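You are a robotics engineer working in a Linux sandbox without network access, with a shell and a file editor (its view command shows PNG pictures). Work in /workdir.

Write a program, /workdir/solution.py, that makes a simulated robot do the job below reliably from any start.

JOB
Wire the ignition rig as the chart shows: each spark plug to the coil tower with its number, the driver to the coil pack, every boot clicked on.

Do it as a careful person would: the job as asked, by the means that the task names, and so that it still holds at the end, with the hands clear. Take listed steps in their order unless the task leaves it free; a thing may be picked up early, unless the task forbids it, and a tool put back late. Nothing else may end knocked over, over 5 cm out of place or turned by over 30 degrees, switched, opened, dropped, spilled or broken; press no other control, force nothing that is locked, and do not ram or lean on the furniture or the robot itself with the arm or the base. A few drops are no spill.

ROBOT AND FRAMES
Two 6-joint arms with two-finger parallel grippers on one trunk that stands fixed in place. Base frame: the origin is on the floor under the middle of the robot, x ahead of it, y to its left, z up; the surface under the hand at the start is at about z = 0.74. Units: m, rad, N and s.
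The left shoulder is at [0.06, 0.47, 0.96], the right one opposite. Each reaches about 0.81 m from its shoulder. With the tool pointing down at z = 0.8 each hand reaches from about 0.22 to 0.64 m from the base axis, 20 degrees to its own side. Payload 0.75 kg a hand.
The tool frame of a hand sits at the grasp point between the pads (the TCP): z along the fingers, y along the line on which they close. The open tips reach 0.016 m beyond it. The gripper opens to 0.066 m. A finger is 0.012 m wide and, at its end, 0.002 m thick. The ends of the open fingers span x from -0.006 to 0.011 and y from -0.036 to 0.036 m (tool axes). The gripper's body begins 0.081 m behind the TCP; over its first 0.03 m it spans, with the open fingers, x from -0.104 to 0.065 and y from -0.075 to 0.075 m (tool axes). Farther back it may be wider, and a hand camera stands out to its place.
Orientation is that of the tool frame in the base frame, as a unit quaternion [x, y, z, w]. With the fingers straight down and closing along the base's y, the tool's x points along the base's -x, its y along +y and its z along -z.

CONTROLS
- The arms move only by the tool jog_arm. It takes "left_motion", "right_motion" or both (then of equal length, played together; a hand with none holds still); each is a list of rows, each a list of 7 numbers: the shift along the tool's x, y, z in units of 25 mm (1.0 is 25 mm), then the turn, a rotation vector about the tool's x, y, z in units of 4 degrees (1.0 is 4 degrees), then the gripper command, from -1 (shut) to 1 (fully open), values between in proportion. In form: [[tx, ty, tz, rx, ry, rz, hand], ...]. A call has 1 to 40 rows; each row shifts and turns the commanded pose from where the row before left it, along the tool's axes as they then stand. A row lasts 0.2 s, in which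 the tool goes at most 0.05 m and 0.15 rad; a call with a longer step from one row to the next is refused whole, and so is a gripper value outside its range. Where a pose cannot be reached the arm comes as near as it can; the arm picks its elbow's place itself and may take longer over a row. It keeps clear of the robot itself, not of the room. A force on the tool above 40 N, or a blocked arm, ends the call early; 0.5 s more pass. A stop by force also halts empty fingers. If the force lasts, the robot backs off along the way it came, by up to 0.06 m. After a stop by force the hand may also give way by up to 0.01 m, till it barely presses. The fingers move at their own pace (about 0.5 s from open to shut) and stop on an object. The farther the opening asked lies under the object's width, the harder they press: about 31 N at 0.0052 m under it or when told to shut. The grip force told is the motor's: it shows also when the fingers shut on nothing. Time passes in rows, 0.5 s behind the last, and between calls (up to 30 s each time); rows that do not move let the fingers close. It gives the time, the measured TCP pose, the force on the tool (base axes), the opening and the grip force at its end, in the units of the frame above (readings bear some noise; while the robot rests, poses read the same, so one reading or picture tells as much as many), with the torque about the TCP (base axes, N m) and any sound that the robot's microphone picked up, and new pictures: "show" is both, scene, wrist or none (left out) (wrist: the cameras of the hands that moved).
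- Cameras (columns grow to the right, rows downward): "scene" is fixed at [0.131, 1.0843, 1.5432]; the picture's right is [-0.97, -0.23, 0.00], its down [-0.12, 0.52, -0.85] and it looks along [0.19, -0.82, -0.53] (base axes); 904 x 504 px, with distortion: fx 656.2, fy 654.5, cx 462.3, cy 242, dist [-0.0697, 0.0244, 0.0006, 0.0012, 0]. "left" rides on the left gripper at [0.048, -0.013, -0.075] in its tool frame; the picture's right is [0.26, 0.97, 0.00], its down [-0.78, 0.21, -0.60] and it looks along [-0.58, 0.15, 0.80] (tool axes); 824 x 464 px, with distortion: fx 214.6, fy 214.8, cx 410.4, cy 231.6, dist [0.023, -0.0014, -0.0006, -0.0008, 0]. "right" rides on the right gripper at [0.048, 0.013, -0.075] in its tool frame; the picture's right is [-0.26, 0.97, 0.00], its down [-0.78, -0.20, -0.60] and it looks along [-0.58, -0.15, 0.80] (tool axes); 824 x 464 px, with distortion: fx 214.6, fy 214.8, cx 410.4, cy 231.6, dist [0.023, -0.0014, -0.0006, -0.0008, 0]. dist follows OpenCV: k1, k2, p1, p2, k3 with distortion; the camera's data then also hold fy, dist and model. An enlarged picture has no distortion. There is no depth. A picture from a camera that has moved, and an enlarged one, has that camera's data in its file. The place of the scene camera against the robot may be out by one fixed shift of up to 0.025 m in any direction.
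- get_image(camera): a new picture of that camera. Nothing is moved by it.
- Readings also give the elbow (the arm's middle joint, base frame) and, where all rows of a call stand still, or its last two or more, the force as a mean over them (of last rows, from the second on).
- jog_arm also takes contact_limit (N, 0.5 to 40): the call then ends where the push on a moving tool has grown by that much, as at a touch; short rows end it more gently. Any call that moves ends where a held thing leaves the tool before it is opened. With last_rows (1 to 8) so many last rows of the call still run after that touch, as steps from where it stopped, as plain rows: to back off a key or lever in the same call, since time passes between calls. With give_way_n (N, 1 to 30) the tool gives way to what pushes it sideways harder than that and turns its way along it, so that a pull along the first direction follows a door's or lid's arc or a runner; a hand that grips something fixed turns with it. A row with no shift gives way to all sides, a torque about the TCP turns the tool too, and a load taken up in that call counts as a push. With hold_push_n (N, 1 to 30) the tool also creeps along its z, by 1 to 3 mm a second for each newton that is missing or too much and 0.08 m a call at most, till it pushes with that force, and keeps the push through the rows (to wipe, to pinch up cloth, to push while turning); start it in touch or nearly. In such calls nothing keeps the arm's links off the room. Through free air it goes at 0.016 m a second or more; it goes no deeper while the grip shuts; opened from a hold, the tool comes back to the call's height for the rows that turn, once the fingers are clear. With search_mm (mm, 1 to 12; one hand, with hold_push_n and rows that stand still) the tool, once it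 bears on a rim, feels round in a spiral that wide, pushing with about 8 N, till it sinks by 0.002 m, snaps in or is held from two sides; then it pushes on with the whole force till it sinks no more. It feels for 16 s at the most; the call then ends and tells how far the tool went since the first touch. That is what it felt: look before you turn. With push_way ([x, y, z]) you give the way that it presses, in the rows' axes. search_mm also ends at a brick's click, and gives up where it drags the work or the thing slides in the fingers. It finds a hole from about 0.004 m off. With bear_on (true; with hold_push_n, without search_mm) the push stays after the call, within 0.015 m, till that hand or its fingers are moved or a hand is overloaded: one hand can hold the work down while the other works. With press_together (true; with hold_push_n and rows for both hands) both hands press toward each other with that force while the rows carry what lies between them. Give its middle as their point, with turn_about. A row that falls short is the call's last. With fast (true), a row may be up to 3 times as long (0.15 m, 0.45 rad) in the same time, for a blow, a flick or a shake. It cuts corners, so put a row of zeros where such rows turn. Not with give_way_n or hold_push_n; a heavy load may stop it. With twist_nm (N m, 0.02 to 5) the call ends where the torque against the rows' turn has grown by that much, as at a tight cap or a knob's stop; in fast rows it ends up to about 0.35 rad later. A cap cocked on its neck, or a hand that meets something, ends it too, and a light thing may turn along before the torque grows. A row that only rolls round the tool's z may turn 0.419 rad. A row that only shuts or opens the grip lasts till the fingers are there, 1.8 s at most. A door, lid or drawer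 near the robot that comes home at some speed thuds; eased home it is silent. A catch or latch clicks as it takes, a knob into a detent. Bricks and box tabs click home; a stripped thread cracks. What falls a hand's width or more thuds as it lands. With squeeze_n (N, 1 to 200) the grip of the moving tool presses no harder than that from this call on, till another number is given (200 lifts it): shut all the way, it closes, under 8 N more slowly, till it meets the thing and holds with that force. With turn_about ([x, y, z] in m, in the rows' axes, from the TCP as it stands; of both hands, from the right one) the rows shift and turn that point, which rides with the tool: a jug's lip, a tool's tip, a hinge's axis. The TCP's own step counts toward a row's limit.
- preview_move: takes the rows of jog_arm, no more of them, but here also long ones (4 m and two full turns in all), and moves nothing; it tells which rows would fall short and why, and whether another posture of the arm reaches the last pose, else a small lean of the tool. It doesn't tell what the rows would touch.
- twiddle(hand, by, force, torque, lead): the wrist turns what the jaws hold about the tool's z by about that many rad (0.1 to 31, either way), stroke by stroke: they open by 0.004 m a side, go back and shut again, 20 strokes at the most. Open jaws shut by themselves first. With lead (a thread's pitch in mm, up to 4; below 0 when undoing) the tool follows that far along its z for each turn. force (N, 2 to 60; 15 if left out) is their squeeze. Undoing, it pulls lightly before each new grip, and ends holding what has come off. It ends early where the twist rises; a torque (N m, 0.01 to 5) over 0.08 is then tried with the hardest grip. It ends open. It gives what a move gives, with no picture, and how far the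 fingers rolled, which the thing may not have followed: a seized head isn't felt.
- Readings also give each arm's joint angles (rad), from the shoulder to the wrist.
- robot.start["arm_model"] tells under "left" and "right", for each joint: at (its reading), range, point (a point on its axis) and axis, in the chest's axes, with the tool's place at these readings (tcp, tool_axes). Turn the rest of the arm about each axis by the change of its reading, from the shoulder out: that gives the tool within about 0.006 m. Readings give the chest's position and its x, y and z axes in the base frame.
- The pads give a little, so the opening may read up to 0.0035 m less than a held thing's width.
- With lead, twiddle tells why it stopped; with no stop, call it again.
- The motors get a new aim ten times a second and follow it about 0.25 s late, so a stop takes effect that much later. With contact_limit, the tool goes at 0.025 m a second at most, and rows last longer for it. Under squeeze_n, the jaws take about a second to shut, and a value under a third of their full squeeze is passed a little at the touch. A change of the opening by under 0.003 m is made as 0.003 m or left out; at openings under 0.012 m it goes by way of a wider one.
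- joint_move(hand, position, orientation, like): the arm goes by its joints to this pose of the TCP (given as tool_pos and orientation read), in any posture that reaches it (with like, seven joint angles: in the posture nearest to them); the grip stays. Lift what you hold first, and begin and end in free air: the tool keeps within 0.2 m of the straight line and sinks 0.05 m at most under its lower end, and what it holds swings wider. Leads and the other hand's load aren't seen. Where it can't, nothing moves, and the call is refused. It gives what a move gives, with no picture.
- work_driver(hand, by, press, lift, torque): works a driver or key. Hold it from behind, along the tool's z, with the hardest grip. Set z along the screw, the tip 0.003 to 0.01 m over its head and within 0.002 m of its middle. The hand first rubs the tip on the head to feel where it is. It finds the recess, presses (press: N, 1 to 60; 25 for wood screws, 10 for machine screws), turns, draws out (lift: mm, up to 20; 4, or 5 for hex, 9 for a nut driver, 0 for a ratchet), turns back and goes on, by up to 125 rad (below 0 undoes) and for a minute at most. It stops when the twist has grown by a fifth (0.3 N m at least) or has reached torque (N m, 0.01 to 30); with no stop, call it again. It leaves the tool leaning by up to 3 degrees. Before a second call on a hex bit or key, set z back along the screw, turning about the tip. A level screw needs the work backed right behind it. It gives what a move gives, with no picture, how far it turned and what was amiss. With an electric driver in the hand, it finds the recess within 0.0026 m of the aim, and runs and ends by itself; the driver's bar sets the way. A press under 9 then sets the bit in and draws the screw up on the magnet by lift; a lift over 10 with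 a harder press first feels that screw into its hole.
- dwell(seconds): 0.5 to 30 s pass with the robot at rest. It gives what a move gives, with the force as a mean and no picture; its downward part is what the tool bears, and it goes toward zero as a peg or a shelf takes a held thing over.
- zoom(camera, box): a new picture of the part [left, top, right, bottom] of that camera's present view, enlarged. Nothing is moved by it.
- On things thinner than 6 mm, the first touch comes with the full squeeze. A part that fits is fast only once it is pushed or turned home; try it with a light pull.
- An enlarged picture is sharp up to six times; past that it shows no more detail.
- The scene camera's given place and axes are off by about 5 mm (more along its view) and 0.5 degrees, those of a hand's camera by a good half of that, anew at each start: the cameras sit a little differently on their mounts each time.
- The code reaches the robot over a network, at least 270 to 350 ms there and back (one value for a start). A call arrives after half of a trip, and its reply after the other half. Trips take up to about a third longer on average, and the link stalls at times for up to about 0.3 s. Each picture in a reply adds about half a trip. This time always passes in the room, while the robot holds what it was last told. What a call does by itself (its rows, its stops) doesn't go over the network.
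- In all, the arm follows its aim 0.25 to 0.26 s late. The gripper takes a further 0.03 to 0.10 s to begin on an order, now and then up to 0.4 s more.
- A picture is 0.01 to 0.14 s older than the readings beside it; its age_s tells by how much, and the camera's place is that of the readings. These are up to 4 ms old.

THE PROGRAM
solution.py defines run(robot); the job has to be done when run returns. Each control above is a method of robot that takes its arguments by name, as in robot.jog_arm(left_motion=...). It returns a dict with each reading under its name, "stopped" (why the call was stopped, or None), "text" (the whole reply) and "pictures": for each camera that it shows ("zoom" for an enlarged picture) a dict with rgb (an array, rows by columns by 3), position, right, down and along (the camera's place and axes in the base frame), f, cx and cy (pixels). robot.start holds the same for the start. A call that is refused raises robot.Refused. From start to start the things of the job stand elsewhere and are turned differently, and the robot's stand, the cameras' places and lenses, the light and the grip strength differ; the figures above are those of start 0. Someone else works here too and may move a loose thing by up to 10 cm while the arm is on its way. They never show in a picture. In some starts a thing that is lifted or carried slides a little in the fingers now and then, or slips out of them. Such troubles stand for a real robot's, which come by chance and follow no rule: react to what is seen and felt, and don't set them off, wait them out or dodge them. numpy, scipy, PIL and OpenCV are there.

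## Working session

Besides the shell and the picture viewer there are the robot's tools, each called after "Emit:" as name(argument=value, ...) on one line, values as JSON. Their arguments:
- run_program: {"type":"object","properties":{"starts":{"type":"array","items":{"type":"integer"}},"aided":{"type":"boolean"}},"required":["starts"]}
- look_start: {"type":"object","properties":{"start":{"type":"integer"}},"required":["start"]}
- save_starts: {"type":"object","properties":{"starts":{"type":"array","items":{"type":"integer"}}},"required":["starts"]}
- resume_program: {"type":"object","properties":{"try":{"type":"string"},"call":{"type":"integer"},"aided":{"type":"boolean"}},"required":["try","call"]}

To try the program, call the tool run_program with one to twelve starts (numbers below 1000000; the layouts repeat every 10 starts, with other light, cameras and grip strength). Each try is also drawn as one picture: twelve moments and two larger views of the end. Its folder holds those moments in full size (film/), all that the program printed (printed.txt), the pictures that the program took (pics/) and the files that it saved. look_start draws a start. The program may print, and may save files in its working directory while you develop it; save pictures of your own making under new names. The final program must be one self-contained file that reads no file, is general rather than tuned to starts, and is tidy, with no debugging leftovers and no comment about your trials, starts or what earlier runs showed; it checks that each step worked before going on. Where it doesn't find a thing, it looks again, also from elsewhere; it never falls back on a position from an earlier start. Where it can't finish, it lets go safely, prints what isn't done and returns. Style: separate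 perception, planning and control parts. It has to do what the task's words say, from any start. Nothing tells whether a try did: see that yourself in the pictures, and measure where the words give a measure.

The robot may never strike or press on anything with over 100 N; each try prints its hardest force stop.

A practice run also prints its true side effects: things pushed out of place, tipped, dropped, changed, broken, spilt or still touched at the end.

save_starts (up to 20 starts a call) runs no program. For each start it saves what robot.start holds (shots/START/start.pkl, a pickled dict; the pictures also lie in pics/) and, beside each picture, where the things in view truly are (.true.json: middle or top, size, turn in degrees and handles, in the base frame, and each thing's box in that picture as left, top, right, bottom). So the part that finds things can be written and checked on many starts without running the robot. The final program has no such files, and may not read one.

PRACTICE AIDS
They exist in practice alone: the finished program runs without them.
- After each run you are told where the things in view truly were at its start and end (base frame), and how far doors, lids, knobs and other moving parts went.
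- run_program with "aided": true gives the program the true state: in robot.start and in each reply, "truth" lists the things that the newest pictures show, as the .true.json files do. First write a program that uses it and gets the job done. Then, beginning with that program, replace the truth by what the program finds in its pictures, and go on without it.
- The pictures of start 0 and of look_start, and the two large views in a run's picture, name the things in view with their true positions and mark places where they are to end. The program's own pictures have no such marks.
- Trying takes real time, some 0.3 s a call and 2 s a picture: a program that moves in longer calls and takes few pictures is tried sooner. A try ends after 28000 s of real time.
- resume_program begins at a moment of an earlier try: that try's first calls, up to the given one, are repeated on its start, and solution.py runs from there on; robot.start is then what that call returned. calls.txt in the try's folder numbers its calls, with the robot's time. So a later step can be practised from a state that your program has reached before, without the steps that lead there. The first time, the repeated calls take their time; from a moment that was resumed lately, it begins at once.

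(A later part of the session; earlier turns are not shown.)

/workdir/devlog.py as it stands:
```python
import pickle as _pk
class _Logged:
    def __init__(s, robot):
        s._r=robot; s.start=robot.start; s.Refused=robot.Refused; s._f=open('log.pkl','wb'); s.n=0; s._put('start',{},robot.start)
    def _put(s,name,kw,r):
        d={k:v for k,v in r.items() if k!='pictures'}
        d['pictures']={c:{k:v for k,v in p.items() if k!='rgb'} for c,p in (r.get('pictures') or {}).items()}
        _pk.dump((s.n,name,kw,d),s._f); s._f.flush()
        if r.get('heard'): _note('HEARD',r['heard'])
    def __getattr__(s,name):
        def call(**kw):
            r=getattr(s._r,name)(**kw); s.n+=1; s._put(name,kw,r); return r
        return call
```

View /workdir/view/a.jpg

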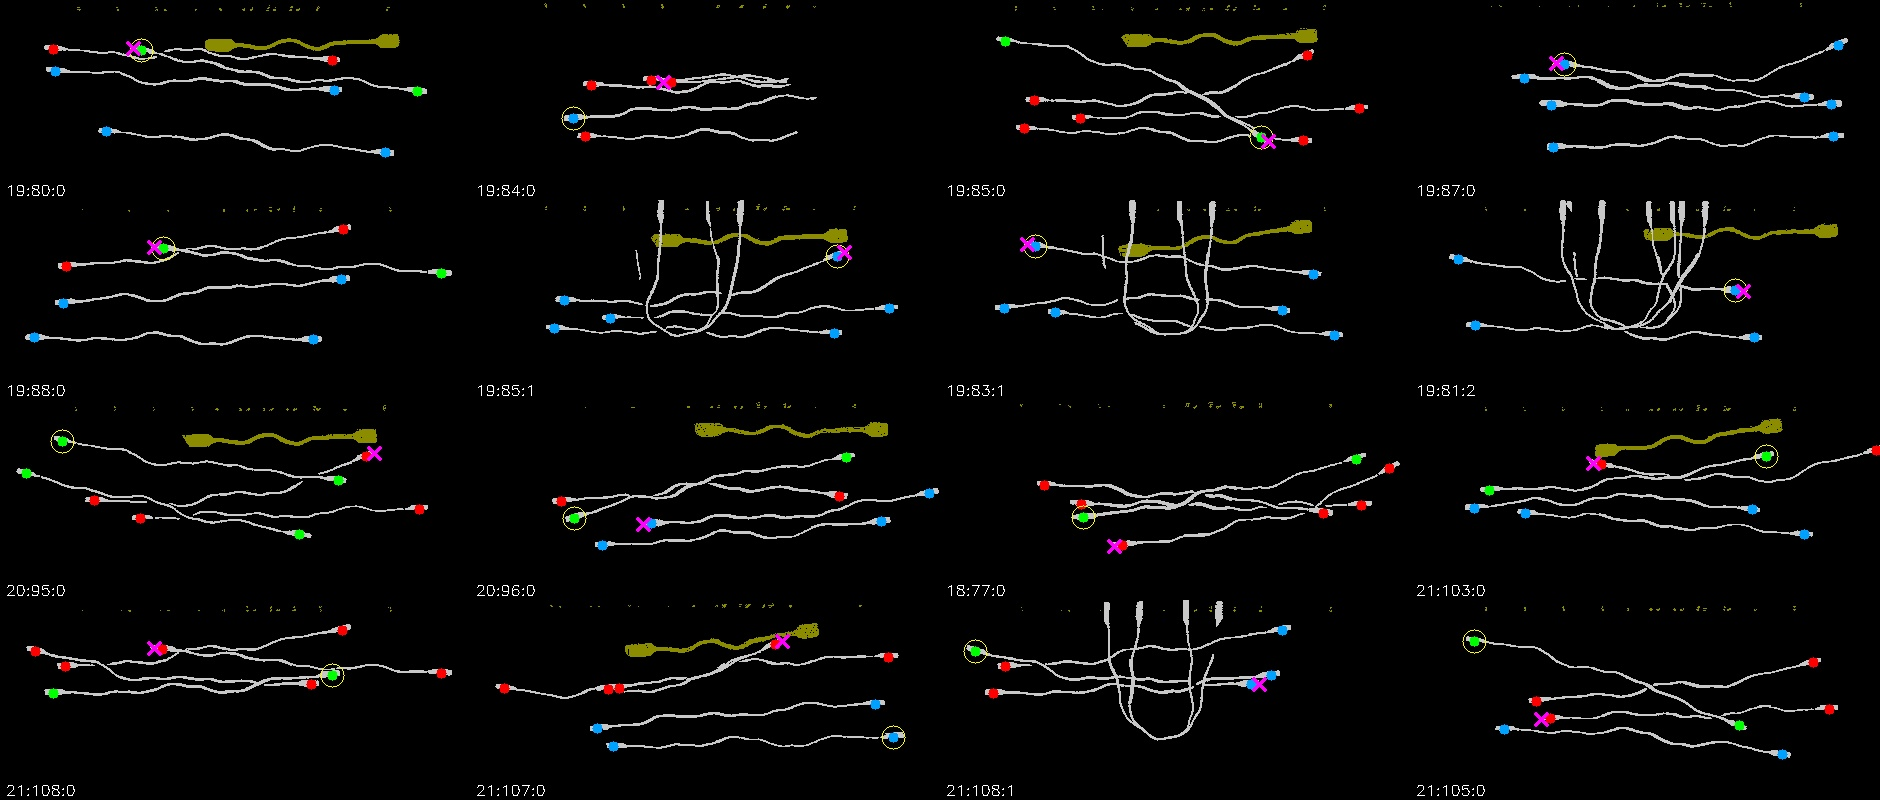

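```bash
cd /workdir && ls && cat build.sh && wc -l src/*.py && cat src/z_job.py
```

```text
build.sh
devlog.py
devtail.py
devtrouble.py
ed.py
exp.py
exp11.py
exp13.py
exp5.py
exp7.py
exp8.py
lag.pkl
layouts.pkl
mosaic.py
old10
old14
old16
old19
old21
old5
old7
old8
pics
pv.py
runs
shots
solution.py
src
start0
t1.py
t10.py
t11.py
t12.py
t13.py
t14.py
t15.py
t16.py
t17.py
t18.py
t19.py
t2.py
t20.py
t21.py
t22.py
t23.py
t24.py
t25.py
t26.py
t27.py
t28.py
t29.py
t3.py
t30.py
t31.py
t32.py
t33.py
t34.py
t35.py
t36.py
t37.py
t4.py
t5.py
t6.py
t7.py
t8.py
t9.py
tools.py
tr.sh
ts.sh
view
#!/bin/sh
# dev build (with tracing): build.sh [setbacks [scramble drops chance]]; "build.sh final" for the clean one
cd /workdir
if [ "$1" = final ]; then cat src/*.py > solution.py; else cat devlog.py src/*.py devtail.py > solution.py; echo "Job.MOST_STEPS=${1:-50}" >> solution.py
if [ -n "$2" ]; then cat devtrouble.py >> solution.py; echo "SCRAMBLE,DROPS,DROP_CHANCE=$2,${3:-0},${4:-0.04}" >> solution.py; fi; fi
python -c "import solution"
   106 src/a_geometry.py
    62 src/b_kinematics.py
   150 src/c_models.py
   185 src/d_fitting.py
   142 src/e_calibration.py
   269 src/f_boots.py
   345 src/g_planning.py
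   243 src/m_arm.py
    87 src/n_looking.py
   283 src/o_handling.py
   366 src/z_job.py
  2238 total


# ======================================================================================
# Control: the job
# ======================================================================================


class Job:
    """Wires the rig lead by lead, going by what it sees after each step."""

    MOST_STEPS = 50

    def __init__(self, robot):
        self.link = Link(robot)
        self.calibration = Calibration(robot.start)
        self.arms = {hand: Arm(self.link, hand, self.calibration) for hand in HANDS}
        self.left, self.right = self.arms.values()
        self.cameras = Cameras(self.link, self.calibration, self.arms)
        self.pairs, self.clicked, self.pressed_again, self.checked = [], set(), set(), False
        self.bench, self.bystanders, self.last_held = None, [], {}
        self.troubled, self.failed_grips = [], []
        self.setbacks = self.tugs = self.tidied = self.fetched = 0

    def work(self):
        for arm in self.arms.values():
            arm.relax()
        find_rig(self.link, self.calibration, self.arms, self.cameras)
        for arm in self.arms.values():
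            calibrate(arm, self.cameras)
        self.pairs = [*read_numbers(self.arms, self.cameras).items(), (COIL_IN, DRIVER)]
        upset = False
        for _ in range(self.MOST_STEPS):
            try:
                if upset:
                    self.recover()
                upset = False
                self.next_step()
            except StepFailed as failure:
                upset, self.setbacks = True, self.setbacks + 1
                print(f"Setback: {failure}.")
            if self.checked:
                return
        raise StepFailed("the work made no more headway")

    def next_step(self):
        open_pairs = [pair for pair in self.pairs if not self.clicked.intersection(pair)]
        if self.halves():
            self.finish_lead(*self.halves()[0])
        elif any(plug in PLUGS for plug, _ in open_pairs):
            self.begin_plug_lead([pair for pair in open_pairs if pair[0] in PLUGS])
        elif open_pairs:
            self.begin_driver_lead()
        else:
            self.checked = self.look_round() and self.check_posts(range(len(TIPS)))

    def halves(self, kind=None):
        """The open posts whose leads are seated at the other end, each with that post."""
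        return [(post, other) for pair in self.pairs for post, other in (pair, pair[::-1])
                if other in self.clicked and post not in self.clicked and kind in (None, kind_for(post))]

    def open_posts(self, kind):
        return [post for post in range(len(TIPS)) if post not in self.clicked and kind_for(post) is kind]

    def all_seen(self, kind):
        return len(self.bench.free(kind)) >= len(self.open_posts(kind))

    def arm_for(self, post):
        return self.left if post in PLUGS else self.right

    def arm_near(self, boot):
        return self.left if side_of(boot) > 0 else self.right

    def other(self, arm):
        return self.right if arm is self.left else self.left

    def look_round(self):
        """Survey the bench with both hands; whether there was nothing to put right."""
        for arm in self.arms.values():
            rise(arm)
        self.bench = survey([self.left, self.right], self.cameras, (0.0, -0.07, 0.07)[self.setbacks % 3])
        unseen = [post for post in self.clicked if self.bench.on_post(post) is None]
        moved = [boot.post for boot in self.bench.boots
                 if boot.post is not None and (boot.post not in self.clicked or boot.mouth[0] < SEAT_DEPTH - 0.0018)]
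        for kind in LEAD_KINDS:
            self.bench.keep_best(kind, len(self.open_posts(kind)))
        return self.check_posts(sorted(unseen + moved)) and not any(map(self.fetch_back, LEAD_KINDS))

    def fetch_back(self, kind):
        """Swing a lead's end that hangs over the front edge back onto the bench; whether there was one."""
        wire = None if self.all_seen(kind) or self.fetched > 5 else self.bench.overhang(kind)
        if wire is None:
            return False
        self.fetched += 1
        sides = [self.arm_for(post).side for post, _ in self.halves(kind)]
        side = sides[0] if sides else 1 if kind is PLUG_LEAD and wire.axis[1] > 0 else -1
        for arm in sorted(self.arms.values(), key=lambda arm: -arm.side * (wire.mouth[1] + 0.08 * side)):
            if arm.held:
                continue
            seen = grasp_overhang(arm, self.cameras, wire, swinging_grips(arm.solve, wire, side), self.clicked)
            if seen is not None:
                rise(arm)
                lay_down(arm, swung_back(seen, side), self.clicked)
                break
            withdraw(arm)
        return True

    def check_posts(self, posts):
        """Look at posts from close by, and press on any boot that is not home; whether all was as thought."""
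        unchanged = True
        for arm, group in itertools.groupby(posts, self.arm_for):
            withdraw(self.other(arm))
            for post in group:
                station = Frame(leaning(24, 0, -10 * arm.side), TIPS[post] + (-0.02, 0.01 * arm.side, TRAVEL_HEIGHT))
                arm.opening = FULL_OPENING
                arm.move(arm.nearest(station), rest=1)
                boot = see_post(arm, self.cameras, post)
                if is_home(boot, strictly=post not in self.pressed_again) if post in self.clicked else boot is None:
                    continue
                unchanged = False
                if not is_home(boot, strictly=False):
                    self.clicked.discard(post)
                if boot is not None:
                    if not grasp(arm, self.cameras, boot, SEATING_GRIPS, self.clicked - {post}, []):
                        raise StepFailed("a boot that is not home could not be taken")
                    require_good_hold(arm, self.cameras)
                    self.click_on(arm, post)
                    self.pressed_again.add(post)
            withdraw(arm)
        return unchanged

    def click_on(self, arm, post):
        seat(arm, self.cameras, post, self.clicked)
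        self.clicked.add(post)
        self.last_held.pop(arm, None)
        withdraw(arm)

    def partner(self, arm):
        """The other arm if it holds something."""
        return self.other(arm) if self.other(arm).held else None

    def take(self, arm, boot, anchor=None):
        """Get a boot into the hand ready for seating, first shifting it if it lies badly."""
        within = 0.022
        for _ in range(3):
            for _ in range(2):
                seen = grasp(arm, self.cameras, boot, SEATING_GRIPS, self.clicked, self.failed_grips, within)
                if seen is None:
                    break
                if feel_and_see_held(arm, self.cameras) and fit_to_seat(arm.held):
                    self.failed_grips = []
                    return
                let_go(arm)
                boot, within = seen, 0.035
            boot, within = self.shift(boot, arm, anchor, within), 0.035
        raise StepFailed(f"a {boot.kind.name} boot could not be taken")

    def shift(self, boot, taker, anchor, within):
        """Lay a boot where the taker gets a good hold of it, with whichever hand can; gives its place."""
        for arm in (taker,) if self.partner(taker) else (taker, self.other(taker)):
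            if arm is not taker:
                withdraw(taker)
            seen = grasp(arm, self.cameras, boot, SHIFTING_GRIPS, self.clicked, self.failed_grips, within)
            if seen is None:
                continue
            if arm.width < 0.003:
                let_go(arm)
            else:
                places = places_to_lay(seen, handier_place(seen, taker.side, anchor is not None), self.bench, anchor)
                handy = (place for place in places
                         if choose_grip(taker.solve, place, SEATING_GRIPS[:5], self.clicked)[1] < 1.2)
                seen = lay_down(arm, itertools.chain(handy, any_way_round(places)), self.clicked, self.partner(arm))
                self.failed_grips = []
            if arm is not taker:
                withdraw(arm)
            return seen
        raise StepFailed(f"a {boot.kind.name} boot lies out of reach")

    def begin_plug_lead(self, pairs):
        """Take both ends of a blue lead, carry them to a pair of posts and seat the plug's."""
        if not (self.left.held or self.right.held):
            if not self.look_round() or self.park_driver_lead():
                return
            boots = next_boots(self.bench, self.clicked)
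            if not boots:
                raise StepFailed("no free blue boot was found")
            boot = min(boots, key=lambda b: sum(norm(b.middle - place) < 0.06 for place in self.troubled))
            self.bystanders, self.tugs, self.last_held = [other for other in boots if other is not boot], 0, {}
            if len(pairs) > 1 and self.make_room(next_pair(pairs, self.bystanders)):
                return
            self.troubled.append(boot.middle)
            self.take(self.arm_near(boot), boot)
        for arm in self.arms.values():
            if not arm.held:
                self.take_other_end(self.other(arm))
        self.troubled, self.tidied = [], 0
        plug, tower = next_pair(pairs, self.bystanders)
        self.carry(plug, tower)
        self.click_on(self.left, plug)

    def make_room(self, pair):
        """Draw out a boot that the loop on this pair would cover; whether there was one."""
        boots = hemmed_in(self.bystanders, pair)
        if not boots or self.tidied > 2:
            return False
        boot, self.tidied = boots[self.setbacks % len(boots)], self.tidied + 1
        self.shift(boot, self.arm_near(boot), None, 0.022)
        return True

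    def take_other_end(self, holder):
        """Take the other end of a held lead: the boot that fell, or the one that follows a pull."""
        arm, side, before = self.other(holder), holder.side, None
        far_side = lambda bench: [boot for boot in bench.free(PLUG_LEAD)
                                  if norm(boot.middle - holder.carried.middle) > 0.25]
        if arm in self.last_held:
            self.bench, self.tugs = survey([arm], self.cameras), 0
            known, seen = ([boot for boot in boots if side_of(boot) != side]
                           for boots in (self.bystanders, far_side(self.bench)))
            fallen, clear = newcomer(known, seen, self.last_held.pop(arm), holder.carried.mouth)
            if clear:
                return self.take(arm, fallen)
        while self.tugs < 7:
            if self.tugs == 2 or side * holder.carried.axis[1] < 0.3:
                hoist(holder)
                self.tugs, before = max(self.tugs, 2), None
            before = far_side(survey([arm], self.cameras)) if before is None else before
            self.tugs += 1
            pull = tug(holder)
            bench = survey([arm], self.cameras)
            after = far_side(bench)
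            mate = follower(before, after, holder.carried, pull, stretched=self.tugs > 1)
            if mate is not None:
                self.bystanders = [other for other in self.bystanders if side_of(other) == side]
                self.bystanders += [other for other in after if other is not mate and side_of(other) != side]
                self.bench = bench
                return self.take(arm, mate)
            before = after
        self.put_away(holder)
        raise StepFailed("the other end of a lead was not made out")

    def carry(self, plug, tower):
        """Lift both ends and bring them round before their posts, the right one waiting aside."""
        lifts = {arm: way_up(arm, 0.018 * unit(self.other(arm).tool.p - arm.tool.p))
                 for arm in self.arms.values() if arm.tool.p[2] < TRAVEL_HEIGHT - 0.01}
        if lifts:
            move_together(lifts, 0.012)
        middle = (POST_Y[plug] + POST_Y[tower]) / 2
        apart = {arm: middle + 0.225 * arm.side for arm in self.arms.values()}
        ends = {self.left: POST_Y[plug] + 0.02, self.right: min(POST_Y[tower], POST_Y[plug] - 0.28)}
        for x, y, z, yaw in ((-0.075, apart, 0.085, 50), (-0.045, ends, 0.07, 0)):
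            move_together({arm: [carrying_frame(arm.solve, arm.held, (x, y[arm], z), yaw * arm.side)]
                           for arm in self.arms.values()}, 0.02)

    def finish_lead(self, post, other):
        """Seat the second end of a lead, picking it up first if it is not in the hand."""
        arm = self.arm_for(post)
        if not arm.held:
            if not self.look_round():
                return
            kind = kind_for(post)
            known = self.bystanders if kind is PLUG_LEAD else []
            boot, clear = newcomer(known, self.bench.free(kind), self.last_held.get(arm, TIPS[post]), TIPS[other])
            if boot is None or not (clear or self.all_seen(kind)):
                raise StepFailed("the loose end of a lead was not found")
            withdraw(self.other(arm))
            self.take(arm, boot, TIPS[other])
        self.click_on(arm, post)

    def driver_boots(self):
        """The free yellow boots, the outer one first."""
        return sorted(self.bench.free(DRIVER_LEAD), key=lambda boot: boot.middle[1] + 0.3 * boot.middle[0])

    def park_driver_lead(self):
        """Lay the yellow lead to the right of the rig if the blue ones would carry it off; whether so."""
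        boots = self.driver_boots()
        if self.tidied > 1 or not boots or boots[0].axis[1] > 0.3:
            return False
        if not (in_harms_way(boots) or (self.bench.crossed() and not self.clicked)):
            return False
        self.tidied += 1
        outer = boots[0]
        for _ in range(2):
            if outer.middle[0] > -0.165 or outer.middle[1] > -0.5:
                outer = self.draw_driver_lead(outer, parking_places(outer=True))
        if self.look_round():
            for boot in self.driver_boots()[-1:]:
                if norm(boot.middle - outer.middle) > 0.2:
                    self.take(self.right, boot)
                    rise(self.right)
                    lay_down(self.right, parking_places(outer=False), self.clicked)
        return True

    def draw_driver_lead(self, boot, best_places=()):
        """Draw the yellow lead to the right by its outer boot; gives where that then lies."""
        seen = grasp(self.right, self.cameras, boot, SHIFTING_GRIPS, self.clicked, self.failed_grips, 0.035)
        if seen is None or self.right.width < 0.003:
            raise StepFailed("the yellow lead could not be drawn out")
        wish = np.array([np.clip(boot.middle[0], -0.16, -0.07), max(boot.middle[1] - 0.35, -0.53)])
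        place = lay_down(self.right, [*best_places, *places_to_lay(boot, wish, self.bench)], self.clicked)
        self.failed_grips = []
        return place

    def begin_driver_lead(self):
        """Draw the yellow lead out from under the blue ones and seat its inner end."""
        if not self.look_round():
            return
        boots = self.driver_boots()
        if not boots:
            raise StepFailed("the yellow lead was not found")
        withdraw(self.left)
        inward = boots[0].axis[1] > 0
        if boots[0].middle[1] > -0.47 and not inward and (len(boots) < 2 or boots[-1].middle[1] > -0.16):
            self.draw_driver_lead(boots[0])
        else:
            self.take(self.right, boots[-1])
            self.click_on(self.right, COIL_IN if len(boots) > 1 or inward else DRIVER)

    def put_away(self, arm):
        """Lay the held boot down on its hand's side of the bench."""
        boot, partner = arm.carried, self.partner(arm)
        anchor = next((TIPS[other] for _, other in self.halves(boot.kind)), None)
        wish = np.array([np.clip(boot.middle[0], -0.2, -0.1), arm.side * max(arm.side * boot.middle[1], 0.26)])
        outward = Boot(boot.kind, boot.mouth, boot.axis if abs(boot.axis[1]) > 0.7 else arm.side * Y)
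        places = places_to_lay(outward, wish, self.bench, anchor)
        try:
            self.last_held[arm] = lay_down(arm, any_way_round(places), self.clicked, partner).middle
        except StepFailed:
            let_go(arm)

    def recover(self):
        """After a setback: keep what is held well, lay down what is held badly, and get clear."""
        for arm in self.arms.values():
            arm.relax()
            if arm.held:
                self.last_held[arm] = arm.carried.middle
                well = feel_and_see_held(arm, self.cameras) and fit_to_seat(arm.held) and not arm.snagged
                if arm.width < 0.003 or arm.carried.post is not None or (not well and arm.tool.p[2] < -0.025):
                    let_go(arm)
                elif not well or (arm.held.kind is DRIVER_LEAD and not self.clicked & {COIL_IN, DRIVER}):
                    self.put_away(arm)
            arm.snagged = False
            if not arm.held:
                withdraw(arm)

    def stand_back(self):
        """Leave nothing in the hands, and the hands clear of the work."""
        for arm in self.arms.values():
            for step in (self.put_away, withdraw) if arm.held else (withdraw,):
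                with contextlib.suppress(StepFailed):
                    step(arm)

    def undone(self):
        names = {COIL_IN: "the coil pack's input", DRIVER: "the driver"}
        names.update({post: f"spark plug {count + 1} from the left" for count, post in enumerate(PLUGS)})
        names.update({post: f"coil tower {count + 1} from the left" for count, post in enumerate(TOWERS)})
        return [names[post] for post in sorted(names) if post not in self.clicked] or ["the final check"]


def run(robot):
    job = Job(robot)
    try:
        job.work()
        print("The rig is wired: all ten boots clicked on and were seen to sit home.")
    except StepFailed as failure:
        print(f"Stopped because {failure}. Not done: {', '.join(job.undone())}.")
    if job.calibration.sightings:
        job.stand_back()
```

```bash
cd /workdir && ./build.sh 50
```

```text
(no output)
```

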